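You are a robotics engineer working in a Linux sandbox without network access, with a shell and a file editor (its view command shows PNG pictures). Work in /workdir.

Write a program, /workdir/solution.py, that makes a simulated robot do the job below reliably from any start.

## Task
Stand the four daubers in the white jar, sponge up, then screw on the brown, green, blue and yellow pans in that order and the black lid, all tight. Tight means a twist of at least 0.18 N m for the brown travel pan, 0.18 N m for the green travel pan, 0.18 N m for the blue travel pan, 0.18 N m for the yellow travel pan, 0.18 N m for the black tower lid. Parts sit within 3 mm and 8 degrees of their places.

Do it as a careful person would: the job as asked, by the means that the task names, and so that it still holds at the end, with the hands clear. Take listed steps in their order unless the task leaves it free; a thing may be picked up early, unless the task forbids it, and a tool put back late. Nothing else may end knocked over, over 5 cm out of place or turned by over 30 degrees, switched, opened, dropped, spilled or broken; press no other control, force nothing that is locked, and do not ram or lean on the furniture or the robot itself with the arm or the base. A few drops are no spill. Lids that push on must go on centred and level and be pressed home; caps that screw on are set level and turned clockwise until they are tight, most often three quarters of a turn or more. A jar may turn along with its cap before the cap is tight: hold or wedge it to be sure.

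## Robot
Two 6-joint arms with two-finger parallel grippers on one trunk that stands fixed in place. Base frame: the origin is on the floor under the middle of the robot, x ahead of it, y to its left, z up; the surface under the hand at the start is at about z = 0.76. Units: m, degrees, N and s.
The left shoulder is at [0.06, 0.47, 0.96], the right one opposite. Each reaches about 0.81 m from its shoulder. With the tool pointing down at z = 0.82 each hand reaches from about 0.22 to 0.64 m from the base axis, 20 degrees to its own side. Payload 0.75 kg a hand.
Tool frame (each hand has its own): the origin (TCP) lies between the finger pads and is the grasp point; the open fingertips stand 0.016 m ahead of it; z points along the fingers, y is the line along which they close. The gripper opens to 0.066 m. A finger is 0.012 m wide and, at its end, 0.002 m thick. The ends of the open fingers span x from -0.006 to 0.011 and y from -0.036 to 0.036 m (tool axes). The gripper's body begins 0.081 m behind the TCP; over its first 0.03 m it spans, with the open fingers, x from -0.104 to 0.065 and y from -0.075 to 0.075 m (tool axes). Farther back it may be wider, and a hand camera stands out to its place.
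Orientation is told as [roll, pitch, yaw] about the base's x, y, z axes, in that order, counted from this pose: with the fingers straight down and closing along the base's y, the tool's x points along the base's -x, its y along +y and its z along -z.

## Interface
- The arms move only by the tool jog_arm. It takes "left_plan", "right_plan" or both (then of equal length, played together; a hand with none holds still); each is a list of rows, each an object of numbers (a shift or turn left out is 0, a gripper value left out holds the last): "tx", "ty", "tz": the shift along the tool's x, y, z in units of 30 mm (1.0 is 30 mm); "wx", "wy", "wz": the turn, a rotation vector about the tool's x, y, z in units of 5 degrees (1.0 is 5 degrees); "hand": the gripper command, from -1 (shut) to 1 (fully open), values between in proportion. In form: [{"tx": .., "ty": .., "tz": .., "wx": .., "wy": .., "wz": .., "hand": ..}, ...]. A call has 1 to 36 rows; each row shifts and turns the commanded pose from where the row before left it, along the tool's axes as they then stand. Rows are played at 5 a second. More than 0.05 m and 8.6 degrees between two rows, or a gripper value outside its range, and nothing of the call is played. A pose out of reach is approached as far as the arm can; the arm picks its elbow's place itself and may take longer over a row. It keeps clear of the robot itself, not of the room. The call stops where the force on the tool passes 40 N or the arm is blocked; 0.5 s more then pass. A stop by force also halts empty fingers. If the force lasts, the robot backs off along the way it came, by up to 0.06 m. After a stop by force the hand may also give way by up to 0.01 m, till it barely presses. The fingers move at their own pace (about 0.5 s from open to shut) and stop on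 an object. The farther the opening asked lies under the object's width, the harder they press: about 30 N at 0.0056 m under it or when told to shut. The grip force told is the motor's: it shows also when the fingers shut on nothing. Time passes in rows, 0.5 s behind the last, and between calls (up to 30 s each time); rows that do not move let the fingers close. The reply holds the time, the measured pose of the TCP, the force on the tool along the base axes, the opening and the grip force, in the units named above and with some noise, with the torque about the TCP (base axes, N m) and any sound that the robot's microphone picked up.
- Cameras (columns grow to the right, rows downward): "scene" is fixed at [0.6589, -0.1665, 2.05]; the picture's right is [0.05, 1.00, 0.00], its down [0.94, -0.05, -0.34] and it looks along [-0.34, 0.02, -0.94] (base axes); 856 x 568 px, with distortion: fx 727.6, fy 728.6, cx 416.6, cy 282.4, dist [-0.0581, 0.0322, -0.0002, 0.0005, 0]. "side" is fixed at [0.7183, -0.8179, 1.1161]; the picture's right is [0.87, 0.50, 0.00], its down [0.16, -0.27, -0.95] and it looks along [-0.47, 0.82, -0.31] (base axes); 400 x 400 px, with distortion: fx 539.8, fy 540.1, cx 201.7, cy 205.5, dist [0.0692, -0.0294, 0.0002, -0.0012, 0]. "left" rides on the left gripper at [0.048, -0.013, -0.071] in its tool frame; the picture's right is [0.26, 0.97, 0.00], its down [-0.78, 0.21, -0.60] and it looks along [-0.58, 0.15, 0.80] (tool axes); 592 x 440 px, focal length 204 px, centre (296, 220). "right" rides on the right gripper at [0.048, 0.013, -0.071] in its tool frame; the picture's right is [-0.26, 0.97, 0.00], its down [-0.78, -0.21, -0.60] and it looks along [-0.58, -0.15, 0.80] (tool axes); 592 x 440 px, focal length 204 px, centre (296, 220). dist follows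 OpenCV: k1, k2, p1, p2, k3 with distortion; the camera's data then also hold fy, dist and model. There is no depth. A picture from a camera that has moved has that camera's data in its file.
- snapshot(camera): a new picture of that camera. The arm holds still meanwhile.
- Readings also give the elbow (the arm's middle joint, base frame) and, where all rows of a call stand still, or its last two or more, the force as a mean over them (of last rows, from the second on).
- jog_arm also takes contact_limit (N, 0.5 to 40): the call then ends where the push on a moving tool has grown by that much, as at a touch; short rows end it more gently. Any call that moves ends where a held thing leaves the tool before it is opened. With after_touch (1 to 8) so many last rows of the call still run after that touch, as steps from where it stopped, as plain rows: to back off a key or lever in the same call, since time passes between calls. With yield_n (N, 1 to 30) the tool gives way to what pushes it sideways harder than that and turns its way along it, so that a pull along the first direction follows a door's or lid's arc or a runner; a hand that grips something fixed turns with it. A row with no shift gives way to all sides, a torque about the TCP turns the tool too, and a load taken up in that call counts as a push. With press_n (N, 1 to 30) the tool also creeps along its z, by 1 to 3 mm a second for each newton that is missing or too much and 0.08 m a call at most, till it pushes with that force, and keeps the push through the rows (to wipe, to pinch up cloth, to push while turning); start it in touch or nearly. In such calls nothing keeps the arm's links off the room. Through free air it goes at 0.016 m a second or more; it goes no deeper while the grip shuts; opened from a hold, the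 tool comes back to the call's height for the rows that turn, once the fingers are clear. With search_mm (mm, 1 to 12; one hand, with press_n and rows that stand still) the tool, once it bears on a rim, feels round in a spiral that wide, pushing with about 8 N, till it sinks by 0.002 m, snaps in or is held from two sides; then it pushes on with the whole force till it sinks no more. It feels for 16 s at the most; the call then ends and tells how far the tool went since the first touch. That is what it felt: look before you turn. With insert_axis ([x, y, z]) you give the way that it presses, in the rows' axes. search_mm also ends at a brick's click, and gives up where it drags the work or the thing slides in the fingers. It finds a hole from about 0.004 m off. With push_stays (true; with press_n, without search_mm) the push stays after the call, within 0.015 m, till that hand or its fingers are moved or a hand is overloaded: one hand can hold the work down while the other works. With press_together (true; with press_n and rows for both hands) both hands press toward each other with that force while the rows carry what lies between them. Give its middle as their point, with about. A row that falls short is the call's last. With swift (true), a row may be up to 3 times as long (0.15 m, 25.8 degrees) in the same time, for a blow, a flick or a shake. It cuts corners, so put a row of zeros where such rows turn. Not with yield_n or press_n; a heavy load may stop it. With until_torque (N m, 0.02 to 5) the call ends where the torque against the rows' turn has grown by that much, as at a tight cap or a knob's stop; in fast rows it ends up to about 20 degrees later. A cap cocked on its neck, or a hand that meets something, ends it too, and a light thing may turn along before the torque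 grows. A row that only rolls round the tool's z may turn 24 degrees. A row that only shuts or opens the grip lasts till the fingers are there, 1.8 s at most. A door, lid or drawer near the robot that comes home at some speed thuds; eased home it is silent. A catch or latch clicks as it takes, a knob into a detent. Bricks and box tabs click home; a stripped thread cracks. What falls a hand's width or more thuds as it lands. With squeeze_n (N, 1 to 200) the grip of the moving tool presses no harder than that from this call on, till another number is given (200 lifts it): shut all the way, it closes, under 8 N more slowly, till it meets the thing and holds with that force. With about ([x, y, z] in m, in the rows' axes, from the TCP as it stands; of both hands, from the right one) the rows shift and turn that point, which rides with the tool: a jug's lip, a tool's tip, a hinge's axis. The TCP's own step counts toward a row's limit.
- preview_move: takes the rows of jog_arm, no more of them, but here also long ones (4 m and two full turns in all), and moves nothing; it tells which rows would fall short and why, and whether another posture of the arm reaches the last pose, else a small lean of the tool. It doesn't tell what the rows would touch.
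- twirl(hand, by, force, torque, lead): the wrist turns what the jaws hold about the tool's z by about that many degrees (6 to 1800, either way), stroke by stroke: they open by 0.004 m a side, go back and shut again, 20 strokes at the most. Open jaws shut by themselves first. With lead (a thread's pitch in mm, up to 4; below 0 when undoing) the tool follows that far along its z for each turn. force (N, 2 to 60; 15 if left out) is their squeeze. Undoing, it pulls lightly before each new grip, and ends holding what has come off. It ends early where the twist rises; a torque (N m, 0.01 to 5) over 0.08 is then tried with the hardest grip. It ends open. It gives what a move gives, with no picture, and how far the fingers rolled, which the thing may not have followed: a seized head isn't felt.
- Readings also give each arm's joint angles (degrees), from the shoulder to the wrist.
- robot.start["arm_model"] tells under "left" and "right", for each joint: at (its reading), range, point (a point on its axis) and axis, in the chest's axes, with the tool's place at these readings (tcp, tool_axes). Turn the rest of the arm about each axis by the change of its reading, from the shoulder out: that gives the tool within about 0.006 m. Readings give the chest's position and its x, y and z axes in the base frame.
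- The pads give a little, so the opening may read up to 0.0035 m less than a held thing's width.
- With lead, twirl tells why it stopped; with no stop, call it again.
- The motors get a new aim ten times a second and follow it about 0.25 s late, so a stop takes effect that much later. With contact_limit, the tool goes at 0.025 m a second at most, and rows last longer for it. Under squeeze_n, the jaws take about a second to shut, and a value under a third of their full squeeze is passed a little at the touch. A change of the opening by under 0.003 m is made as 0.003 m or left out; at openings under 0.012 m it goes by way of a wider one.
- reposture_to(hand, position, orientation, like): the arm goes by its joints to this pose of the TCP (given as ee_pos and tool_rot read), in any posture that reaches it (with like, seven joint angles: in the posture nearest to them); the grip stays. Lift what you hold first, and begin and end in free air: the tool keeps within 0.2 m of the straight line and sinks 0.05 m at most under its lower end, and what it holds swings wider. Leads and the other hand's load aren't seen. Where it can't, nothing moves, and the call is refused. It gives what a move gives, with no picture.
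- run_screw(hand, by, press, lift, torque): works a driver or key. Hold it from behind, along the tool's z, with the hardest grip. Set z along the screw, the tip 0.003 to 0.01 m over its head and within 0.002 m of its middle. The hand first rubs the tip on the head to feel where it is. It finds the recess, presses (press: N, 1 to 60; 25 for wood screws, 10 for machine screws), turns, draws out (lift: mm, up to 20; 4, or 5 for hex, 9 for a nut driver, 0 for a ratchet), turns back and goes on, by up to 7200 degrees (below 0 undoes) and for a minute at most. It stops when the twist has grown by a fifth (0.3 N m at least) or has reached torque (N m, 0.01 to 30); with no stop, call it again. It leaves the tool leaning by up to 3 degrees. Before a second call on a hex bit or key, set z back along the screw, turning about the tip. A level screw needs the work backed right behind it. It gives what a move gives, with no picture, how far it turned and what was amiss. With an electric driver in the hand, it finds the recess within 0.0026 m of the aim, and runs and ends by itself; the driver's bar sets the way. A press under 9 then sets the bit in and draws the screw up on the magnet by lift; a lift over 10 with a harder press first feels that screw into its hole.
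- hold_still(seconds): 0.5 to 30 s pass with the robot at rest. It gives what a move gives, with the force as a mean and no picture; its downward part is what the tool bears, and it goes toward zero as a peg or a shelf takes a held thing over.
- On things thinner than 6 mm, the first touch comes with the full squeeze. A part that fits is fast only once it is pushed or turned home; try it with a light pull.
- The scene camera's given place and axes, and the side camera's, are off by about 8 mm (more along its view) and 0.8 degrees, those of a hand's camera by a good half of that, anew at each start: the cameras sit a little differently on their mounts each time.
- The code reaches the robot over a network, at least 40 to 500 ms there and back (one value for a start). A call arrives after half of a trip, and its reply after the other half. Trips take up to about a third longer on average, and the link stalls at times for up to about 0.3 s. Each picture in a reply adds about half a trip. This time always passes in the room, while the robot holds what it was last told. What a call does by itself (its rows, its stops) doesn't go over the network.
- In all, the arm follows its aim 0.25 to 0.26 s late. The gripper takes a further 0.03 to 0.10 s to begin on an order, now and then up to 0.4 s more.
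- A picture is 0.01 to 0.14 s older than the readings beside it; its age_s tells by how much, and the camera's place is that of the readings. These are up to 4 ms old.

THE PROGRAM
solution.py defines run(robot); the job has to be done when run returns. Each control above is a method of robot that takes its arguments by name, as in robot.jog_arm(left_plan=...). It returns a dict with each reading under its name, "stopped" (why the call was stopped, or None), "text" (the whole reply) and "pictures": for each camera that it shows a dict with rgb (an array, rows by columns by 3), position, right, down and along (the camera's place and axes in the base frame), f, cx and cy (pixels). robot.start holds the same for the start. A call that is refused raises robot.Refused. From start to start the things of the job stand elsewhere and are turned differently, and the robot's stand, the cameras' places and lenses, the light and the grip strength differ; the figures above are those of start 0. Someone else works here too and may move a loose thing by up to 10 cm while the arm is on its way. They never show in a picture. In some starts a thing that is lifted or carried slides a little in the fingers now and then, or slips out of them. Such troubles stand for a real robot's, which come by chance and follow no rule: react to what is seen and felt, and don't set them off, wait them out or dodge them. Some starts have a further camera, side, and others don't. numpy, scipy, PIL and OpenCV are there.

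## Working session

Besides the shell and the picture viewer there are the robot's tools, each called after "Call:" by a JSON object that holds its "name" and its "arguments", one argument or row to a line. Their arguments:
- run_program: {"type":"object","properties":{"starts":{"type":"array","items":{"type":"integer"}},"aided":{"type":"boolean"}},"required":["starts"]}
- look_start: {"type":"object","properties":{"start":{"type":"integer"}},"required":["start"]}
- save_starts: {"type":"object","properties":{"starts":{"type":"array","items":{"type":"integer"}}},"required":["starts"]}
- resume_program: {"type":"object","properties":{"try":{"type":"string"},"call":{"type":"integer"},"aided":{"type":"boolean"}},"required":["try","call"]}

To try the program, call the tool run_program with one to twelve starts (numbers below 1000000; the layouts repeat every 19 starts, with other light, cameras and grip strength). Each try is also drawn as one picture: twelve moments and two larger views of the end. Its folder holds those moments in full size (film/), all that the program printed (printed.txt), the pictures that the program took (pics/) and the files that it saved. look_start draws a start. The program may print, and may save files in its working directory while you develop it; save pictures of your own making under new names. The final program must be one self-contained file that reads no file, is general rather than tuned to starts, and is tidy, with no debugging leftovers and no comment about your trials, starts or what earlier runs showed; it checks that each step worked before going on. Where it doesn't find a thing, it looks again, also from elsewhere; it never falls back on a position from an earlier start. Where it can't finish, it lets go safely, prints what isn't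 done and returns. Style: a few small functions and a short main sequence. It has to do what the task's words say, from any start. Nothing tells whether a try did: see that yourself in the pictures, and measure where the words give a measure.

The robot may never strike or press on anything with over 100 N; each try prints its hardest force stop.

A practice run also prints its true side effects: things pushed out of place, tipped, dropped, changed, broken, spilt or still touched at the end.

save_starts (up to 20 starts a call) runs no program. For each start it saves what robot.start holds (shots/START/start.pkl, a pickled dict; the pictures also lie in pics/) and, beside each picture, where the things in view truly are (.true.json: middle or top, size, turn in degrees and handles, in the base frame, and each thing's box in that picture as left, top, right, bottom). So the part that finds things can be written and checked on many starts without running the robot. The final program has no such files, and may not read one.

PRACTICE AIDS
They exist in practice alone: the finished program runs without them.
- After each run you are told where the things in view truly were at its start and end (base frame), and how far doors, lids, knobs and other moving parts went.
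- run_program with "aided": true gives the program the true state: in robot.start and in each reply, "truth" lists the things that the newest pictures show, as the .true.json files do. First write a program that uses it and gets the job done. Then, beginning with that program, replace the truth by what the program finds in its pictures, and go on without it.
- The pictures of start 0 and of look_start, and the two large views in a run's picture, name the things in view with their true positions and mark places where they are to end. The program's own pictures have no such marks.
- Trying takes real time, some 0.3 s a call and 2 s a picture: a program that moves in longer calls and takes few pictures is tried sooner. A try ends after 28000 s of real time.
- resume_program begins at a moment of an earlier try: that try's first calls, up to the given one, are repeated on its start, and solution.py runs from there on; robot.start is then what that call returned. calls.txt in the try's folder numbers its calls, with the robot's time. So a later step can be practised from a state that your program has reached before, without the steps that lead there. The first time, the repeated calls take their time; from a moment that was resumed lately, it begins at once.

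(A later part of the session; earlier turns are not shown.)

```bash
cd /workdir/dev; ls; wc -l p*.py; cat p4_find.py
```

```text
__pycache__
bench.py
build.py
dbg.py
e1.py
e2.py
e3.py
e4.py
e5.py
e6.py
e7.py
e8.py
exp.py
head.txt
logrobot.py
p1_geom.py
p2_arm.py
p2_arm_correct.bak
p2_arm_trim.bak
p3_parts.py
p4_find.py
p5_plan.py
p6_handle.py
p7_job.py
scene_poses.pkl
show.py
st.sh
sub.py
t1.py
t10.py
t11.py
t12.py
t13.py
t14.py
t15.py
t16.py
t17.py
t18.py
t19.py
t2.py
t20.py
t21.py
t22.py
t23.py
t24.py
t25.py
t26.py
t27.py
t28.py
t29.py
t3.py
t30.py
t31.py
t32.py
t33.py
t34.py
t35.py
t36.py
t37.py
t38.py
t39.py
t4.py
t40.py
t41.py
t42.py
t43.py
t44.py
t45.py
t46.py
t47.py
t48.py
t49.py
t5.py
t50.py
t51.py
t52.py
t53.py
t6.py
t7.py
t8.py
t9.py
tr.py
util.py
x1.py
x2.py
  304 p1_geom.py
  287 p2_arm.py
  138 p3_parts.py
  132 p4_find.py
  127 p5_plan.py
  335 p6_handle.py
  310 p7_job.py
 1633 total
from p3_parts import *

# ---------------------------------------------------------------- finding the parts
# Colours are told against the board's grey: log brightness, log red over green and log blue over green.

COLOURS = {"jar": (0.3, 0.045, -0.045), "dauber": (0.35, 0.07, -0.135), "lid": (-0.8, 0.045, 0.01),
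           "brown": (-0.3, 0.34, -0.33), "green": (-0.32, -0.38, -0.68), "blue": (0.05, -0.44, 0.34),
           "yellow": (-0.08, 0.22, -1.1), "body": (-1.05, 0.03, 0.02)}
SPREADS = {"jar": (0.15, 0.05, 0.05), "dauber": (0.33, 0.055, 0.05), "lid": (0.25, 0.08, 0.08),
           "body": (0.3, 0.1, 0.1)}
RINGS = {"jar": (21.5, 25.5, 31, 37), "dauber": (0, 4.6, 9.5, 13), "lid": (0, 25, 31, 38)}
PAN_RINGS = (0, 20, 25, 32)
AREA, CELL = np.array([0.21, 0.38]), 0.0015


def at_height(spots, level):
    return np.concatenate([spots, np.full(spots.shape[:-1] + (1,), level)], -1)


def likeness(view, kind):
    """For each pixel, from 0 to 1, how much it has the part's colour."""
    pixels = view.project(at_height(lattice(np.arange(-0.1, 0.1, 0.007), np.arange(-0.25, 0.25, 0.007)), 0))
    board = view.sample(pixels[view.shows(pixels)] if view.shows(pixels).sum() > 20 else pixels)
    colourful = np.ptp(np.log(board + 8), axis=1)
    board = board[colourful <= max(0.25, np.percentile(colourful, 20))]
    grey = np.median(board[board.mean(1) >= np.percentile(board.mean(1), 35)], 0)
    ratio = np.log((cv2.GaussianBlur(view.rgb, (0, 0), 0.8).clip(0) + 8) / (grey + 8))
    colour = np.stack([ratio.mean(2), ratio[..., 0] - ratio[..., 1], ratio[..., 2] - ratio[..., 1]], 2)
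    off = (colour - COLOURS[kind]) / SPREADS.get(kind, (0.35, 0.1, 0.13))
    return np.float32(np.exp(-(off ** 2).sum(2) / 2) * view.free)


def spot_tops(view, kind, level, count):
    """The likeliest places of the part's top at this height, each with a score."""
    xs, ys = (np.arange(-half, half, CELL) for half in AREA)
    spots = at_height(lattice(xs, ys), level).reshape(len(xs), len(ys), 3)
    pixels = view.project(spots)
    image = view.sample(pixels, likeness(view, kind)) * np.float32(view.shows(pixels))
    out = np.hypot(*np.mgrid[-26:27, -26:27]) * CELL * 1000
    a, b, c, d = RINGS.get(kind, PAN_RINGS)
    inner, outer = (out >= a) & (out <= b), (out >= c) & (out <= d)
    score = cv2.filter2D(image, -1, np.float32(inner / inner.sum() - outer / outer.sum()))
    peaks = (score == cv2.dilate(score, np.ones((int(b / 1.5) * 2 + 1,) * 2))) & (score > 0.15)
    return sorted(zip(score[peaks], spots[peaks]), key=lambda peak: -peak[0])[:count]


def beyond_board(place):
    return place[:2] - np.clip(place[:2], -BOARD_HALF, BOARD_HALF)


def ground(place):
    return -BOARD_THICK if beyond_board(place).any() else 0.0


def lying(azimuth):
    return yaw(azimuth) @ turn([0, np.pi / 2, 0])


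def lying_azimuths(view, sponge):
    """The ways in which a lying dauber with this sponge may point, going by its dark body."""
    body = at_height(lattice(np.linspace(-0.021, -0.007, 8), np.linspace(-0.005, 0.005, 5)), 0)
    points = np.array([sponge + body @ yaw(azimuth).T for azimuth in range(0, 360, 5)])
    dark = view.sample(view.project(points), likeness(view, "body")).mean(1)
    return 5 * dark.argmax() + np.array([0, -12, 12]) if dark.max() > 0.33 else []


def resting_poses(kind, view, top, level):
    """The ways in which the part, so high on a tower, can rest with its top on the line of sight to this point."""
    pixel, reach = view.project(top), 0.0235 if kind == "dauber" else height(kind)

    def under(rotation, foot):
        on_top = view.on_plane(pixel, foot + rotation[2, 2] * (level + reach))
        return frame(rotation, on_top - rotation[:, 2] * reach)

    place = under(np.eye(3), 0)[:3, 3]
    gaps = np.abs(place[:2]) - BOARD_HALF
    gap, outward = gaps.max(), np.eye(3)[gaps.argmax()] * np.sign(place[gaps.argmax()])
    poses = [under(np.eye(3), foot) for foot, fits in ((0, gap < 0.006), (-BOARD_THICK, gap > radius(kind) - 0.007))
             if fits]
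    if kind == "dauber":
        foot = ground(place) + radius(kind)
        poses += [under(lying(azimuth), foot) for azimuth in lying_azimuths(view, view.on_plane(pixel, foot))]
    elif -0.006 < gap < 0.035:
        tilt = np.arctan2(BOARD_THICK, radius(kind) + max(gap - 0.18 * (level + reach), 0))
        poses.append(under(turn(np.cross(UP, outward) * tilt), radius(kind) * np.sin(tilt) - BOARD_THICK))
    return poses


def lettered(view, lid):
    """Whether the lid's white lettering shows on it."""
    spots = lattice(*[np.arange(-0.024, 0.024, 0.001)] * 2)
    out = np.hypot(*spots.T)
    grey = view.sample(view.project(carry(lid, at_height(spots, height("lid"))))).mean(1)
    return np.percentile(grey[out < 0.016], 92) > 1.3 * np.percentile(grey[(out > 0.02) & (out < 0.024)], 85)


def fit_resting(kind, view, pose):
    reach = max(5, round(min(0.008, radius(kind) * 0.7) * view.f / norm((view.pose - pose)[:3, 3])))
    return fit_part(kind, view, pose, RESTING, sorted({reach, 5, 3, 2}, reverse=True))


def still_there(view, part):
    """The part, fitted anew, if the view shows it within a few millimetres of its place; else None."""
    pose, quality = fit_resting(part.kind, view, part.pose)
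    ring = np.array([yaw(degrees)[:, 0] for degrees in range(0, 360, 20)]) * np.mean(RINGS.get(part.kind, PAN_RINGS)[:2])
    colour = view.sample(view.project(carry(pose, ring / 1000 + UP * (height(part.kind) - 0.002))), likeness(view, part.kind))
    say("   still", part.kind, "q %.2f colour %.2f" % (quality, colour.mean()), (pose - part.pose)[:3, 3] * 1000)  #dbg
    sure = quality > 0.45 and colour.mean() > 0.25 and norm((pose - part.pose)[:3, 3]) < 0.006
    return part.at(pose) if sure else None


def best_fit(kind, view, top, level):
    """The likeliest resting pose with the part's top about here, and its quality. A gleam can put the lid's top off."""
    def likelihood(fit):
        pose, quality = fit
        would_tip = pose[2, 2] > 0.999 and pose[2, 3] > level - 0.002 and norm(beyond_board(pose[:3, 3])) > 0.001
        return quality - 0.2 * would_tip

    tops = [top] + [top + 0.009 * yaw(degrees)[:, 0] for degrees in range(0, 360, 60) if kind == "lid"]
    poses = [pose for top in tops for pose in resting_poses(kind, view, top, level)]
    return max((fit_resting(kind, view, pose) for pose in poses), key=likelihood, default=(None, 0))


def find_parts(kind, view, level=0.0):
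    """The parts of this kind that rest in the view, likeliest first."""
    found = []
    for score, top in spot_tops(view, kind, height(kind) + level, 8):
        pose, quality = best_fit(kind, view, top, level)
        sure = score * quality > (0.12 if kind in ("jar", "lid") else 0.25) and quality > 0.4
        if sure and (kind != "lid" or lettered(view, pose)):
            found.append((score * quality, Part(kind, pose, level)))
    return [part for _, part in sorted(found, key=lambda f: -f[0])]
```

```bash
cd /workdir/dev; cat bench.py; cat p5_plan.py; cat p6_handle.py
```

```text
"""bench.py run... : detection on the logged pictures against the truth"""
from show import *; from t36 import kindof; import t2,re,sys,pickle
def truths(v,B):
    out=[]
    for t in v.truth or []:
        k=kindof(t['name'])
        if k: out.append((k,carry(inverse(B),t['centre']),t['tilt'],t['foot_top_z'][0]-BOARD_TOP))
    return out
def check(v,B,tag,hand):
    T=truths(v,B); jar=[c for k,c,_,_ in T if k=='jar']
    for kind in ['jar','dauber']+CAPS:
        def resting(k,c,z):
            if k=='dauber': return z<.002
            above=[1 for k2,c2,_,z2 in T if k2!='dauber' and norm((c2-c)[:2])<.03 and z2>z+.005]
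            return not above and (z<.002 or any(norm((c-j)[:2])<.003 for j in jar) and all(z2<.002 for k2,c2,_,z2 in T if k2=='jar') and abs((z-FIRST_LEVEL+.004)%TIER-.004)<.003)
        want=[(c,t,z) for k,c,t,z in T if k==kind and resting(k,c,z)]
        if hand:
            p=lambda c:v.project(c[None])
            want=[w for w in want if norm((w[0]-v.tool[:3,3])[:2])<(.06 if v.tool[2,3]<.15 else .15) and v.shows(v.project(w[0]+np.array([yaw(a)[:,0] for a in range(0,360,30)])*radius(kind))).mean()>.8 and w[0][2]<v.tool[2,3]-.04]
        if not want: continue
        level=want[0][2] if want[0][2]>.01 else 0.
        if level: level=cap_level(CAPS.index(kind))
        found=find_parts(kind,v,level); mid=lambda p:carry(p.pose,UP*height(kind)/2)
        if kind=='dauber': found=[p for p in found if all(norm((p.top-j)[:2])>.027 for j in jar)]
        for c,t,z in want:
            d=[norm((mid(p)-c)[:2]) for p in found]; N[hand]+=1
            if not d or min(d)>.005: print(tag,kind,'MISS',c*1e3,t,'%.0f'%(1e3*min(d+[.999])))
            elif (found[int(np.argmin(d))].tilt>45)!=(t>45): print(tag,kind,'POSE',c*1e3,t)
        for i,p in enumerate(found):
            if all(norm((mid(p)-c)[:2])>.02 for k,c,_,_ in T if k==kind): print(tag,kind,'FALSE rank',i,'of',len(want),mid(p)*1e3,int(p.tilt))
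N=[0,0]
for a in sys.argv[1:]:
    if a=='starts':
        for s in list(range(19))+list(range(100,120)):
            st=pickle.load(open(f'/workdir/shots/{s}/start.pkl','rb')); v=View(st['pictures']['scene']); find_board(v)
            from tr import truth
            v.truth=truth(s); check(v,t2.boardpose(s),'start %d'%s,0)
        continue
    V=looks(a); B=t2.boardpose(int(re.search(r'start(\d+)',a)[1])%19); pose=None
    for n,v in V.items():
        b=[t for t in v.truth or [] if 'project board' in t['name']]
        if b and n==1: B=frame(B[:3,:3],np.r_[b[0]['centre'][:2],BOARD_TOP])
        if v.cam=='scene':
            if pose is None: find_board(v); pose=v.pose
            v.pose=pose; check(v,B,'%s %d scene'%(a,n),0)
        elif hasattr(v,'tool'): check(v,B,'%s %d'%(a,n),1)
print(N)
from p4_find import *

# ---------------------------------------------------------------- grips and ways that keep clear of things

ROLL_AXIS = 0.003
HOVER = 0.055
# For each kind: the height on its axis at which it is gripped, and the opening with which the fingers come.
GRIPS = {"jar": (0.014, 0.066), "dauber": (0.0185, 0.026), "cap": (0.0095, 0.066)}
Grip = collections.namedtuple("Grip", "along opening lean")


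def box(low, high, step=0.012):
    sides = [np.linspace(a, b, int((b - a) / step) + 2) for a, b in zip(low, high)]
    return np.stack(np.meshgrid(*sides), -1).reshape(-1, 3)


HAND_BODY = np.vstack([
    box([-0.022, -0.075, -0.1], [0.028, 0.075, -0.07]), box([0.04, -0.026, -0.087], [0.065, 0.026, -0.062]),
    box([-0.022, -0.025, -0.2], [0.028, 0.025, -0.1], 0.025),
    box([-0.021, -0.021, -0.023], [0.021, 0.021, 0]) @ turn([0, np.radians(25), 0]).T + [-0.0825, 0, -0.105]])
FINGER_BODY = np.array([(x, y, z) for z, back, front, thick in (
    (16, -4, 10, 3), (10, -6, 11, 5), (4, -8, 12, 8), (-8, -11, 14, 13), (-25, -17, 18, 18), (-45, -20, 25, 25))
    for x in np.linspace(back, front, 4) for y in (0, thick)]) / 1000
# The robot keeps this box round its hand off the platform that carries the arms.
HAND_GUARD, PLATFORM_FRONT, PLATFORM_TOP = box([-0.043, -0.075, -0.13], [0.047, 0.075, -0.05], 0.03), 0.159, 0.85


def pointing(place, azimuth, lean=0.0):
    """The tool's pose with its fingers down and then leaned toward the azimuth."""
    return frame(yaw(azimuth) @ turn([0, -np.radians(lean), 0]) @ DOWNWARD, place)


def raised(pose, rise):
    return upright(UP * rise) @ pose


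def grip_pose(pose, grip, azimuth):
    """Where the tool is when it holds a part that has this pose."""
    return pose @ pointing(UP * grip.along, azimuth, grip.lean) @ upright([-ROLL_AXIS, 0, -0.012])


def fingers(opening):
    one = FINGER_BODY + [0, opening / 2, 0]
    return np.vstack([one, one * [1, -1, 1]])


def shell(part):
    """Points round the foot and the top of a part."""
    ring = np.array([yaw(degrees)[:, 0] for degrees in range(0, 360, 30)]) * radius(part.kind)
    return carry(part.pose, np.vstack([ring - UP * part.level, ring + UP * height(part.kind)]))


def gap_to(points, parts):
    """The least distance from these points to the parts, each taken as upright columns."""
    gap = 1.0
    for part in parts:
        top = shell(part)[:, 2].max()
        for middle in np.linspace(part.foot, part.top, 1 if part.tilt < 3 else 3):
            aside = np.hypot(*(points - middle)[:, :2].T) - radius(part.kind)
            gap = min(gap, np.maximum(aside, points[:, 2] - top).min())
    return gap


def clearance(arm, tool, opening, parts):
    """How far the hand stays from the parts, the board and the robot's platform."""
    body = carry(tool, HAND_BODY)
    guard = carry(inverse(arm.base) @ tool, np.vstack([HAND_GUARD, HAND_BODY]))
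    front = PLATFORM_FRONT + 0.03 * norm(tool[:2, 2])
    off_platform = np.maximum(guard[:, 0] - front, guard[:, 2] - PLATFORM_TOP).min()
    off_board = np.maximum(body[:, 2], (np.abs(body[:, :2]) - BOARD_HALF).max(1)).min()
    return min(gap_to(np.vstack([body, carry(tool, fingers(opening))]), parts), off_platform, off_board,
               body[:, 2].min() + BOARD_THICK)


def best_azimuth(arm, part, grip, others, spare):
    """The best way round to have this grip on the part, within reach and clear of the others; or None."""
    ranked = []
    for azimuth in range(0, 360, 10):
        tool = grip_pose(part.pose, grip, azimuth)
        if tool[2, 2] > -0.5 or abs(tool[2, 1]) > 0.4 or arm.spare_reach(tool) < spare:
            continue
        gap = clearance(arm, tool, grip.opening, others)
        if gap > 0.003 and all(norm(change_between(failed, tool) * np.repeat([2, 60], 3)) > 1 for failed in arm.failed_grips):
            tips_and_sight = carry(tool, [[0, grip.opening / 2, 0], [0, -grip.opening / 2, 0], [-0.06, 0, 0]])
            outside = sum(norm(beyond_board(point)) for point in tips_and_sight)
            backward = tool[:2, 0] @ unit((tool[:3, 3] - arm.shoulder)[:2])
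            ranked.append((3 * backward + 100 * outside + 30 * abs(tool[2, 1]) - 1000 * min(gap, 0.012), azimuth, tool))
    for _, azimuth, tool in sorted(ranked, key=lambda r: r[0]):
        if all(arm.posture(raised(tool, rise)) is not None for rise in (0, HOVER + 0.015)):
            return azimuth
    return None


def grip_for(part, lean=0.0):
    along, opening = GRIPS.get(part.kind, GRIPS["cap"])
    return Grip(0.012 if part.tilt > 45 else along, opening, lean)


def travel(arm, goal, parts, within=0.012):
    """Take the hand and its load to the goal, passing over all the parts."""
    start, end = arm.pose, arm.posture(goal)
    if end is None:
        raise Trouble("a pose is out of the %s arm's reach" % arm.side)
    if norm((goal - start)[:2, 3]) > 0.012 or norm(change_between(start, goal)[:3]) > 0.1:
        points = np.vstack([HAND_BODY, fingers(arm.opening)] + ([shell(arm.load)] if arm.load else []))
        hang = max(-(points @ arm.model(angles, arm.errors)[2, :3]).min() for angles in np.linspace(arm.angles, end, 9))
        level = hang + max([0.0] + [part.top[2] for part in parts]) + 0.012
        if start[2, 3] < level - 0.003:
            arm.move(raised(start, level - start[2, 3]), 0.005)
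        if goal[2, 3] < level - 0.003:
            arm.move(raised(goal, level - goal[2, 3]))
    arm.move(goal, within)


def lower(arm, goal):
    """Go down to the goal, or till the load bears on something."""
    stalls = 0
    while stalls < 2 and arm.pose[2, 3] > goal[2, 3] + 0.0015:
        before = arm.pose[2, 3]
        step = min(before - goal[2, 3], 0.008)
        arm.follow(arm.route(raised(goal, before - goal[2, 3] - step), 0.004))
        stalls = stalls + 1 if before - arm.pose[2, 3] < 0.3 * step else 0


def heading(arm, place):
    way = place - arm.shoulder
    return np.degrees(np.arctan2(way[1], way[0]))
from p5_plan import *

# ---------------------------------------------------------------- getting ready, and looking over the table

CAPS = ["brown", "green", "blue", "yellow", "lid"]
FIRST_LEVEL, TIER = 0.0292, 0.014
LEANS = (0, 12, 24, 36)
Move = collections.namedtuple("Move", "arm part grip azimuth goal tool")


class Job:
    """The arms, what is done so far, and where the parts were last seen."""

    def __init__(self, robot):
        self.robot, self.left, self.right = robot, Arm(robot, "left"), Arm(robot, "right")
        self.scene_pose, self.tower, self.loose = None, None, []
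        self.daubers_in, self.caps_tight, self.retries = 0, 0, 0

    def others(self, part=None):
        return [other for other in self.loose + [self.tower] if other is not None and other is not part]

    def replace(self, old, new):
        if old is self.tower:
            self.tower = new
        else:
            self.loose = [part for part in self.loose if part is not old] + ([new] if new else [])
        return new


def cap_level(index):
    return FIRST_LEVEL + index * TIER


def park(arm, parts):
    """Take the arm out of the scene camera's view, and open its hand."""
    goal = arm.base @ pointing([0.24, arm.sign * 0.44, 1.03], 0)
    if norm((goal - arm.pose)[:3, 3]) > 0.05:
        if arm.pose[2, 3] < 0.12:
            arm.move(raised(arm.pose, min(0.03, 0.12 - arm.pose[2, 3])))
        travel(arm, goal, parts, 0.03)
    if arm.opening < 0.06:
        arm.grip(0.066)


def scene_view(job):
    for arm in (job.right, job.left):
        park(arm, job.others())
    view = View(job.robot.snapshot(camera="scene")["pictures"]["scene"])
    if job.scene_pose is not None:
        view.pose = job.scene_pose
    return view


def calibrate(arm):
    """Find the hand camera's mount and the arm's errors from looks at the board."""
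    taken = []
    for x, y, z, azimuth in [(-0.06, 0.17, 0.15, 30), (-0.03, 0.19, 0.12, 75), (-0.05, 0.2, 0.12, 10),
                             (-0.06, 0.12, 0.13, 50), (0, 0.21, 0.17, 100), (-0.07, 0.16, 0.19, 0)]:
        goal = pointing([x, arm.sign * y, z], -arm.sign * azimuth)
        if arm.posture(goal) is None:
            continue
        arm.move(goal)
        taken.append((arm.snapshot(), arm.angles))
        mount = fit_mount([view for view, _ in taken], arm.side, arm.opening) if len(taken) > 2 else None
        if mount is None:
            continue
        arm.mount, now = mount, arm.angles
        for view, arm.angles in taken:
            arm.place_view(view)
            if fit_board(view):
                arm.learn(view)
        arm.angles = now
        say("calibrated", arm.side, len(taken), len(arm.looks), (mount - MOUNTS[arm.side])[:3, 3] * 1000, np.degrees(arm.errors[:9]), arm.errors[9:] * 1000)  #dbg
        if len(arm.looks) > 1:
            return
    raise Trouble("the %s hand's camera could not be calibrated" % arm.side)


def get_ready(job):
    view = scene_view(job)
    board = find_board(view)
    if board is None:
        raise Trouble("the board was not found")
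    for arm in (job.left, job.right):
        if len(arm.looks) < 2:
            arm.base = inverse(board)
            calibrate(arm)
            park(arm, [])
    job.scene_pose = view.pose


def sweep(job):
    """Views of the board and its surroundings from the hands."""
    for arm in (job.right, job.left):
        for x, y in ((-0.1, 0.24), (0.03, 0.24), (0.03, 0.08), (-0.1, 0.08)):
            goal = pointing([x, arm.sign * y, 0.18], 0)
            if arm.posture(goal) is not None:
                travel(arm, goal, job.others())
                yield arm.look()
        park(arm, job.others())


def pick_out(wanted, views):
    """The wanted parts, each given by its kind and level, as far as the views show them."""
    found, missing = [], collections.Counter(wanted)
    for view in views:
        for kind, level in +missing:
            for part in find_parts(kind, view, level):
                if missing[kind, level] and all(
                        norm((part.top - other.top)[:2]) > max(radius(other.kind), 0.012) for other in found):
                    found.append(part)
                    missing[kind, level] -= 1
        if not +missing:
            break
    return found


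def survey(job, closely):
    """Find the tower and the loose parts. If the tower's tight top is hidden, the next cap is on it already."""
    caps = [(kind, 0.0) for kind in CAPS[job.caps_tight:]]
    top = (CAPS[job.caps_tight - 1], cap_level(job.caps_tight - 1)) if job.caps_tight else ("jar", 0.0)
    scene = [scene_view(job)]
    views = itertools.chain(sweep(job), scene) if closely else itertools.chain(scene, sweep(job))
    found = pick_out(caps + [top] + [("dauber", 0.0)] * (4 - job.daubers_in), views)
    job.loose = [part for part in found if part.kind != top[0]]
    towers = [part for part in found if part.kind == top[0]]
    if not towers and caps and job.daubers_in == 4:
        job.loose = [part for part in found if part.kind != caps[0][0]]
        towers = pick_out([(caps[0][0], cap_level(job.caps_tight))], scene)
    say("survey", *["%s%s%s" % (p.kind[:3], (p.foot[:2] * 1000).round().astype(int), "t%d" % p.tilt if p.tilt > 3 else "") for p in towers + job.loose])  #dbg
    for arm in (job.right, job.left):
        park(arm, job.others())
    if not towers:
        raise Trouble("the jar was not found")
    job.tower = towers[0]


# ---------------------------------------------------------------- taking parts and putting them down

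def seen_again(view, part):
    """The part as this view shows it, near where it was."""
    near = [other for other in find_parts(part.kind, view, part.level)
            if norm((other.top - part.top)[:2]) < (0.025 if part.kind == "dauber" else 0.12)]
    seen = near[0] if near else still_there(view, part)
    if seen is None:
        raise Trouble("the %s is not where it was" % part.kind)
    say("   seen", part.kind, sh(seen.pose), "moved", (seen.pose - part.pose)[:3, 3] * 1000)  #dbg
    return seen


def sits_well(arm, view):
    """Measure the load's place in the fingers anew; tells whether it has stayed where it was."""
    load, expected = arm.load, arm.pose @ arm.load.pose
    if load.kind == "dauber":
        pose, quality = fit_part("sponge", view, expected, HELD, (8, 5, 3, 2))
    else:
        pose, quality = fit_part(load.kind, view, expected, SLID, (8, 5, 3))
        for _ in range(6):
            before, (pose, quality) = pose, fit_part(load.kind, view, pose, HELD)
            if norm((pose - before)[:3, 2]) < 0.02:
                break
    say("   load", arm.robot.pics, sh(inverse(arm.pose) @ pose), "was", sh(load.pose), "q %.2f" % quality)  #dbg
    if quality < 0.5:
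        return False
    arm.load = load.at(inverse(arm.pose) @ pose)
    return norm((pose - expected)[:3, 3]) < 0.004


def look_with_load(arm):
    view = arm.look()
    if not sits_well(arm, view):
        raise Trouble("the %s has slipped in the fingers" % arm.load.kind)
    return view


def holds(arm, kind):
    return abs(arm.opening - 2 * radius(kind) + 0.0015) < 0.003


def take(job, arm, part, grip, azimuth):
    """Look at the part from above the grip and lift it. If it lies otherwise or is gripped badly, it stays."""
    if abs(arm.opening - grip.opening) > 0.003:
        arm.grip(grip.opening)
    tool = grip_pose(part.pose, grip, azimuth)
    try:
        travel(arm, raised(tool, HOVER), job.others())
        seen = job.replace(part, seen_again(arm.look(), part))
        if norm((seen.pose - part.pose)[:3, 3]) > 0.007 or seen.pose[:3, 2] @ part.pose[:3, 2] < 0.995:
            return seen
        tool = grip_pose(seen.pose, grip, azimuth)
        arm.move(raised(tool, height(seen.kind) + 0.012 - grip.along), 0.0012)
        arm.move(raised(tool, 0.006), 0.005, 0.012)
        arm.move(tool, 0.001, 0.012)
    except Trouble:
        arm.failed_grips.append(tool)
        raise
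    arm.grip(0, squeeze_n=15 if seen.kind == "dauber" else 200)
    say("   grip", arm.opening, arm.reply[arm.side + "_gripper_force"], arm.miss(tool) * 1000)  #dbg
    if not holds(arm, seen.kind) or abs(arm.miss(tool)[2]) > 0.0028:
        arm.grip(grip.opening, squeeze_n=200)
        arm.move(raised(arm.pose, 0.03), 0.008, 0.012)
        say("   bad grip")  #dbg
        return seen
    in_hand = inverse(arm.pose) @ seen.pose
    in_hand[1, 3] -= carry(in_hand, UP * grip.along)[1]
    arm.load, arm.release = seen.at(in_hand), grip.opening
    job.replace(seen, None)
    arm.move(raised(arm.pose, 0.02), 0.008, 0.012)
    return seen


def tool_for(arm, pose, like):
    """The tool's pose, turned as little as may be from the given one, at which its load has this pose."""
    axis = like[:3, :3] @ arm.load.pose[:3, 2]
    rotation = turn(np.cross(axis, pose[:3, 2])) @ like[:3, :3]
    return frame(rotation, pose[:3, 3] - rotation @ arm.load.pose[:3, 3])


def let_go(arm):
    arm.grip(arm.release, squeeze_n=200)
    arm.load = None
    arm.move(raised(arm.pose, 0.03), 0.008, 0.012)


def put_down(job, arm, goal, like, depth=0.001):
    """Set the load down with the goal's pose, or up to so much deeper, the tool being about as given."""
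    travel(arm, raised(like, 0.03), job.others(), 0.004)
    sits_well(arm, arm.look())
    lower(arm, raised(tool_for(arm, goal.pose, like), -depth))
    let_go(arm)
    if job.tower is None:
        job.tower = goal
    else:
        job.loose.append(goal)


def free_spots(job, part, cost):
    """The spots on the board with room for the part and a finite cost, the cheapest and roomiest first."""
    spots = at_height(lattice(np.arange(-0.075, 0.076, 0.015), np.arange(-0.225, 0.226, 0.015)), 0)
    gaps = np.array([gap_to(spot[None], job.others(part)) for spot in spots]) - radius(part.kind)
    costs = np.array([cost(spot) + 0.2 * norm(spot - part.foot) for spot in spots]) - 2 * np.minimum(gaps, 0.045)
    return [spots[i] for i in np.argsort(costs) if gaps[i] > 0.012 and np.isfinite(costs[i])]


def builder_cost(job, spot):
    """How awkward a spot is for the right hand to work at from straight above."""
    away, ahead = norm((spot - job.right.shoulder)[:2]), carry(inverse(job.right.base), spot)[0]
    return np.inf if away > 0.57 or ahead < 0.27 else 3 * (max(away - 0.49, 0) + max(0.31 - ahead, 0))


def upright_grip(job, part, others):
    """The azimuth at which the right hand can take the part along its axis, or None."""
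    return None if part.tilt > 45 else best_azimuth(job.right, part, grip_for(part), others, 0.045)


def can_go_on(job, part, others, halfway):
    """Whether the right hand can take the part along its axis, stand it up if it lies, or fetch it from halfway."""
    if part.tilt < 45 and not halfway:
        return upright_grip(job, part, others) is not None
    leans = (45, -45) if part.tilt > 45 else LEANS
    return any(best_azimuth(job.right, part, grip_for(part, lean), others, 0.06) is not None for lean in leans)


def plan_move(job, part, cost, halfway=False):
    """A way to bring the part to a free spot, or None. A lying part is stood up, or else laid down elsewhere."""
    others, spots = job.others(part), free_spots(job, part, cost)
    groups = [(45, -45), (90, -90)] if part.tilt > 45 else [LEANS]
    for leans, spare in itertools.product(groups, (0.075, 0.025)):
        for lean, arm in itertools.product(leans, (job.left,) if halfway else (job.right, job.left)):
            grip, flat = grip_for(part, lean), abs(lean) == 90
            azimuth = best_azimuth(arm, part, grip, others, spare)
            rests = [lying(degrees) for degrees in range(0, 360, 45)] if flat else [np.eye(3)]
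            for spot, rest in itertools.product(spots, rests) if azimuth is not None else ():
                goal = part.at(frame(rest, spot + UP * (radius(part.kind) if flat else part.level)))
                there = best_azimuth(arm, goal, grip, others, spare)
                if there is not None and can_go_on(job, goal, others, halfway):
                    return Move(arm, part, grip, azimuth, goal, grip_pose(goal.pose, grip, there))
    return None


def plan_room(job, part, cost):
    """A way to clear away a loose part that keeps this one from being moved, or None."""
    nearest = sorted(job.others(part), key=lambda other: norm(other.foot - part.foot))
    for count in (1, 2):
        for gone in itertools.combinations([other for other in nearest if other is not job.tower], count):
            cleared = copy.copy(job)
            for other in gone:
                cleared.replace(other, None)
            later = plan_move(cleared, part, cost)
            move = later and plan_move(job, gone[0], lambda spot: builder_cost(job, spot) if min(
                norm(spot - part.foot), norm(spot - later.goal.foot)) > 0.075 else np.inf)
            if move:
                return move
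    return None


def plan_halfway(job, part):
    """A way for the left hand to bring the part nearer to the right one, or None."""
    def away(spot):
        return norm(spot - job.right.shoulder)

    return plan_move(job, part, lambda spot: away(spot) if away(spot) < away(part.foot) - 0.03 else np.inf, True)


def move_part(job, part, cost):
    """Bring the part to a cheap spot, or move what is in the way, or bring it halfway; gives it as it is then."""
    move = plan_move(job, part, cost) or plan_room(job, part, cost) or plan_halfway(job, part)
    if move is None:
        job.left.failed_grips, job.right.failed_grips = [], []
        raise Trouble("there is no way to move the %s" % part.kind)
    say("move", move.part.kind, move.arm.side, move.grip, move.azimuth, "to", move.goal.foot * 1000)  #dbg
    park(job.left if move.arm is job.right else job.right, job.others())
    moved = take(job, move.arm, move.part, move.grip, move.azimuth)
    if move.arm.load:
        put_down(job, move.arm, move.goal, move.tool)
        moved = move.goal
    return moved if move.part is part else part


def fetch(job, kind):
    """Get a part of this kind into the right hand, held along its axis."""
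    parts = [part for part in job.loose if part.kind == kind]
    if not parts:
        raise Trouble("no loose %s was found" % kind)
    part = min(parts, key=lambda p: (upright_grip(job, p, job.others(p)) is None, norm(p.foot - job.tower.foot)))
    for _ in range(8):
        azimuth = upright_grip(job, part, job.others(part))
        if azimuth is None:
            part = move_part(job, part, lambda spot: builder_cost(job, spot))
        else:
            park(job.left, job.others())
            part = take(job, job.right, part, grip_for(part), azimuth)
            if job.right.load:
                return
    raise Trouble("the %s could not be taken" % kind)
```

```bash
cd /workdir/dev; cat p7_job.py; cat head.txt; cat build.py
```

```text
from p6_handle import *
import contextlib

# ---------------------------------------------------------------- a place to build the tower

HOLD_HEIGHT, HOLD_LEVEL = 0.012, 0.092


def holder_azimuth(job, spot):
    return heading(job.left, spot) - 30


def holder_pose(job, place, back):
    """The left hand reaching from the side for the jar's axis at this place, or so far back from there."""
    return pointing(place, holder_azimuth(job, place), 85) @ upright([-ROLL_AXIS, 0, -0.007 - back])


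def site_cost(job, spot, limit):
    """How awkward a spot is for the right hand to build at while the left one holds."""
    cost = builder_cost(job, spot)
    if not np.isfinite(cost) or (np.abs(spot[:2]) > BOARD_HALF - 0.032).any():
        return np.inf
    spare = job.left.spare_reach(holder_pose(job, at_height(spot[:2], HOLD_LEVEL), 0))
    cost += 3 * max(0.09 - spare, 0)
    return cost if cost < limit else np.inf


def well_placed(job):
    tower = job.tower
    return np.isfinite(site_cost(job, tower.foot, 0.105)) and gap_to(tower.foot[None], job.loose) > radius("jar") + 0.008


def builder_azimuth(job):
    """The way that the right hand faces over the tower; after a trouble it tries another."""
    return heading(job.right, job.tower.foot) - 20 * (job.retries % 3)


def viewpoint(job):
    """The right hand's pose at which its camera is straight above the tower."""
    azimuth = builder_azimuth(job)
    return pointing(job.tower.top + yaw(azimuth)[:, 0] * 0.045 + UP * 0.062, azimuth)


def view_tower(job):
    """Find the tower anew with the right hand's camera."""
    arm = job.right
    for _ in range(3):
        before = job.tower
        travel(arm, viewpoint(job), job.others())
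        view = look_with_load(arm) if arm.load else arm.look()
        job.tower = seen_again(view, before)
        if norm(job.tower.foot - before.foot) < 0.012:
            return view
        if not well_placed(job):
            break
    raise Trouble("the jar has been moved")


# ---------------------------------------------------------------- the daubers

JAR_FLOOR, DIVIDER_TOP, SLOT_RADIUS = 0.0048, 0.0256, 0.0134


def empty_slots(job):
    """The directions from the jar's middle to its empty compartments."""
    view = view_tower(job)
    angle, clear = divider_angle(view, job.tower.pose)
    if clear < 0.1:
        raise Trouble("the jar's compartments cannot be made out")
    ways = [yaw(angle + 45 + 90 * i)[:, 0] for i in range(4)]
    patch = at_height(lattice(*[np.linspace(-0.003, 0.003, 5)] * 2), JAR_FLOOR + height("dauber"))
    rim = np.array([yaw(degrees)[:, 0] for degrees in range(0, 360, 10)]) * 0.0232 + UP * height("jar")

    def brightness(points):
        return np.median(view.sample(view.project(carry(job.tower.pose, points)))[:, 1])

    say("   slots", angle, "%.2f" % clear, [int(100 * brightness(patch + SLOT_RADIUS * way) / brightness(rim)) for way in ways])  #dbg
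    empty = [way for way in ways if brightness(patch + SLOT_RADIUS * way) < 0.45 * brightness(rim)]
    job.daubers_in = 4 - len(empty)
    return empty


def stand_dauber(job):
    arm = job.right
    if all(part.kind != "dauber" for part in job.loose) and not empty_slots(job):
        return
    fetch(job, "dauber")
    like = pointing(job.tower.foot, builder_azimuth(job))
    empty = empty_slots(job)
    if not empty:
        raise Trouble("the jar is full")
    way = min(empty, key=lambda way: way @ like[:3, 0])

    def tool(out, level):
        return tool_for(arm, upright(job.tower.foot + out * way + UP * level), like)

    for _ in range(4):
        arm.move(tool(SLOT_RADIUS - 0.002, 0.041), 0.0015, 0.012)
        look_with_load(arm)
        arm.move(tool(SLOT_RADIUS - 0.0015, 0.034), 0.0015, 0.012)
        arm.move(tool(SLOT_RADIUS + 0.001, DIVIDER_TOP + 0.005), 0.001, 0.012)
        lower(arm, tool(SLOT_RADIUS + 0.001, height("jar") + 0.001 - (arm.load.pose[2, 3] - 0.016)))
        say("   in", (carry(arm.pose, arm.load.foot) - job.tower.foot - SLOT_RADIUS * way) * 1000)  #dbg
        look_with_load(arm)
        if carry(arm.pose, arm.load.foot)[2] < DIVIDER_TOP - 0.0018:
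            break
        arm.move(raised(arm.pose, 0.025), 0.004, 0.012)
        view_tower(job)
    else:
        raise Trouble("a dauber does not go into the jar")
    arm.release = 0.021
    let_go(arm)
    if len(empty_slots(job)) >= len(empty):
        raise Trouble("a dauber is not in the jar")


# ---------------------------------------------------------------- the pans and the lid

PRESS, WIND_UP, RUN_DOWN, TIGHT = 4, 155, 270, 0.5


def twist(arm, degrees, **options):
    """Turn the load clockwise about its own axis; gives the torque that this takes at the end."""
    count = int(np.ceil(abs(degrees) / 7))
    arm.jog([{"wz": degrees / count / 5}] * count + [{}, {}], about=[*arm.load.pose[:2, 3].tolist(), 0], **options)
    return arm.reply["right_moment"][2]


def press_on(job):
    """Set the held cap level on the tower's neck and press it lightly. On the jar's thin rim it feels its way."""
    arm = job.right
    seat = upright(job.tower.foot + UP * cap_level(job.caps_tight))
    like = pointing(seat[:3, 3], builder_azimuth(job) + WIND_UP)
    for rise, within in ((0.017, 0.002), (0.009, 0.0012)):
        arm.move(raised(tool_for(arm, seat, like), rise), within, 0.02)
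        look_with_load(arm)
    arm.move(raised(tool_for(arm, seat, like), 0.008), 0.0008, 0.012)
    a = carry(arm.pose, arm.load.foot) - seat[:3, 3]  #dbg
    arm.load = arm.load._replace(level=cap_level(job.caps_tight))
    arm.follow(arm.route(raised(tool_for(arm, seat, like), 0.001), 0.003))
    b = carry(arm.pose, arm.load.foot) - job.tower.foot  #dbg
    if job.tower.kind == "jar" and carry(arm.pose, arm.load.foot)[2] > 0.003:
        arm.jog([{}] * 4, press_n=PRESS, search_mm=3)
        say("   search", (carry(arm.pose, arm.load.foot) - job.tower.foot) * 1000, arm.reply["text"].split("\n")[-1][-60:])  #dbg
    else:
        arm.jog([{}] * 8, press_n=PRESS, push_stays=True)
    say("   SEAT", arm.load.kind, a * 1000, b * 1000, (carry(arm.pose, arm.load.foot) - job.tower.foot) * 1000, "az %.0f" % heading(arm, job.tower.foot))  #dbg


def is_down(arm):
    """Whether the held cap is low enough to be round the neck rather than on top of it."""
    look_with_load(arm)
    say("   gap %.1f" % (1000 * carry(arm.pose, arm.load.foot)[2]), sh(arm.pose @ arm.load.pose))  #dbg
    return abs(carry(arm.pose, arm.load.foot)[2]) < 0.003


def came_along(job):
    """Lift the cap and look where the tower stood; tells whether the tower hangs on the cap."""
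    arm = job.right
    arm.move(raised(arm.pose, 0.02), 0.004, 0.012)
    travel(arm, viewpoint(job), job.loose)
    view = look_with_load(arm)
    return not (find_parts(job.tower.kind, view, job.tower.level) or still_there(view, job.tower))


def set_cap(job):
    """Get the next cap onto the tower's thread and run it down; gives the tower's spot."""
    arm = job.right
    fetch(job, CAPS[job.caps_tight])
    for _ in range(5):
        view_tower(job)
        if norm(arm.load.pose[:2, 2]) > 0.09:
            raise Trouble("the %s is held askew" % arm.load.kind)
        press_on(job)
        caught = is_down(arm)
        if caught:
            twist(arm, RUN_DOWN, press_n=PRESS, push_stays=True)
        if caught and is_down(arm) or came_along(job):
            spot, job.tower = job.tower.foot, None
            return spot
        arm.load = arm.load._replace(level=0.0)
    raise Trouble("the %s does not go onto the neck" % arm.load.kind)


def turn_against_holder(job):
    """With the jar in the left hand's grip, turn the top cap for one stroke; tells whether it became tight."""
    arm, holder = job.right, job.left
    holder.grip(0, squeeze_n=200)
    if not holds(holder, "jar"):
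        raise Trouble("the left hand missed the jar")
    turned, stiff, torque = 0, 0, 0.0
    while torque < TIGHT and stiff < 22 and turned < 52:
        step = 5 if torque < 0.2 else 3 if torque < 0.3 else 1.25
        turned, torque = turned + step, twist(arm, step)
        stiff += step * (torque > 0.33)
        say(" %g:%.2f/%.2f" % (turned, torque, arm.reply["left_moment"][2]), end="")  #dbg
    say("")  #dbg
    holder.grip(0.066)
    return (torque >= TIGHT or stiff >= 22) and holds(arm, arm.load.kind)


def tighten(job, spot):
    """Lift the tower by its top cap, have the left hand hold the jar, turn the cap tight and set the tower back."""
    arm, holder = job.right, job.left
    standing = arm.load.at(upright(spot + UP * arm.load.level))
    like = grip_pose(standing.pose, grip_for(standing), holder_azimuth(job, spot) + 40)
    travel(holder, holder_pose(job, spot + UP * HOLD_LEVEL, 0.13), job.others())
    holder.look()
    arm.move(raised(arm.pose, 0.02), 0.008, 0.012)
    tight = False
    try:
        for _ in range(13):
            arm.move(raised(tool_for(arm, standing.pose, like), HOLD_LEVEL - HOLD_HEIGHT), 0.003)
            look_with_load(arm)
            place = carry(arm.pose @ arm.load.pose, UP * (HOLD_HEIGHT - arm.load.level))
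            if norm(holder.pose[:3, 3] - place) > 0.05:
                holder.move(holder_pose(job, place, 0.05), 0.003)
                holder.look()
            holder.move(holder_pose(job, place, 0), 0.002, 0.012)
            tight = turn_against_holder(job)
            if tight:
                break
    finally:
        if holder.opening < 0.06:
            holder.grip(0.066)
        holder.move(holder.pose @ upright([0, 0, -0.12]))
    put_down(job, arm, standing, grip_pose(standing.pose, grip_for(standing), holder_azimuth(job, spot) + 20))
    if not tight:
        raise Trouble("the %s does not get tight" % standing.kind)
    view = view_tower(job)
    pose, quality = fit_part(job.tower.kind, view, job.tower.pose, FREE)
    say("   tower", sh(pose), "level", job.tower.level * 1000, "q %.2f" % quality)  #dbg
    if abs(pose[2, 3] - job.tower.level) > 0.003 or job.tower.at(pose).tilt > 7:
        raise Trouble("the %s does not sit flush" % standing.kind)
    job.caps_tight += 1


def retake_cap(job):
    """Take the tower by a top cap that is on but not yet tight."""
    azimuth = upright_grip(job, job.tower, job.loose)
    if azimuth is None:
        raise Trouble("the tower cannot be gripped")
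    tower = take(job, job.right, job.tower, grip_for(job.tower), azimuth)
    if not job.right.load:
        raise Trouble("the tower has been moved")
    return tower.foot


# ---------------------------------------------------------------- the job

def put_aside(job, arm):
    """Stand the load on a free spot nearby, if the hand reaches one."""
    load = arm.load
    for spot in free_spots(job, load.at(arm.pose @ load.pose), lambda spot: 0):
        goal = load.at(upright(spot + UP * load.level))
        like = tool_for(arm, goal.pose, arm.pose)
        if arm.posture(like) is not None and clearance(arm, like, arm.release, job.others()) > 0.003:
            put_down(job, arm, goal, like, load.level + 0.002)
            return


def recover(job):
    """Put down what a hand still holds, on a free spot or else right below, and let go."""
    for arm in (job.left, job.right):
        with contextlib.suppress(Trouble):
            if arm.load and arm.opening > 0.004:
                put_aside(job, arm)
        with contextlib.suppress(Trouble):
            if arm.load and arm.opening > 0.004:
                lower(arm, raised(arm.pose, -carry(arm.pose, shell(arm.load))[:, 2].min()))
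        with contextlib.suppress(Trouble):
            if arm.load or arm.opening < 0.06:
                let_go(arm)


def next_step(job):
    if not well_placed(job):
        move_part(job, job.tower, lambda spot: site_cost(job, spot, 0.08))
    elif job.daubers_in < 4:
        stand_dauber(job)
    else:
        tighten(job, retake_cap(job) if job.tower.kind == CAPS[job.caps_tight] else set_cap(job))


def run(robot):
    from logrobot import Log; robot = Log(robot)  #dbg
    job, troubles = Job(robot), 0
    import os; os.path.exists('/workdir/dev/hook.py') and exec(open('/workdir/dev/hook.py').read())  #dbg
    for _ in range(60):
        try:
            if job.scene_pose is None:
                get_ready(job)
            survey(job, closely=job.retries % 3 == 2)
            if job.caps_tight == len(CAPS):
                print("The daubers are in the jar, and the pans and the lid are on and tight.")
                say("DONE troubles", troubles, "calls", robot.n)  #dbg
                return
            say("== step", job.daubers_in, job.caps_tight, "call", robot.n, "pic", robot.pics)  #dbg
            next_step(job)
            job.retries = 0
        except Trouble as trouble:
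            print("Trouble:", trouble)
            say("TROUBLE", trouble, "at call", robot.n, "pic", robot.pics)  #dbg
            recover(job)
            troubles, job.retries = troubles + 1, job.retries + 1
            if troubles > 15:
                break
            if troubles > 7 or job.retries > 3: break  #dbg
    print("Not done: %d daubers are not in the jar; not on and tight: %s."
          % (4 - job.daubers_in, ", ".join(CAPS[job.caps_tight:])))
"""Stand four daubers in a jar, then screw four pans and a lid onto it, all tight.

The right hand builds. The left hand holds the jar while a cap is tightened, and hands over what lies out of the
right one's reach. The grid on the board tells where each camera truly is.
"""
import collections
import contextlib
import copy
import itertools

"""build.py [final]: concatenate the parts into ../solution.py"""
import sys,glob,re
final=len(sys.argv)>1
out=[]
for f in sorted(glob.glob('/workdir/dev/p[1-9]_*.py')):
    t=open(f).read()
    t=re.sub(r'^from p\d_\w+ import \*\n','',t,flags=re.M)
    t=re.sub(r'^import (copy|itertools|collections|contextlib).*\n','',t,flags=re.M)
    if final: t=''.join(l for l in t.splitlines(True) if not l.rstrip().endswith('#dbg'))
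    out.append(t.strip('\n'))
head=open('/workdir/dev/head.txt').read()
if not final: head+="import sys; sys.path.insert(0,'/workdir/dev')\n"
open('/workdir/solution.py','w').write(head+'\n\n\n'.join(out)+'\n')
```

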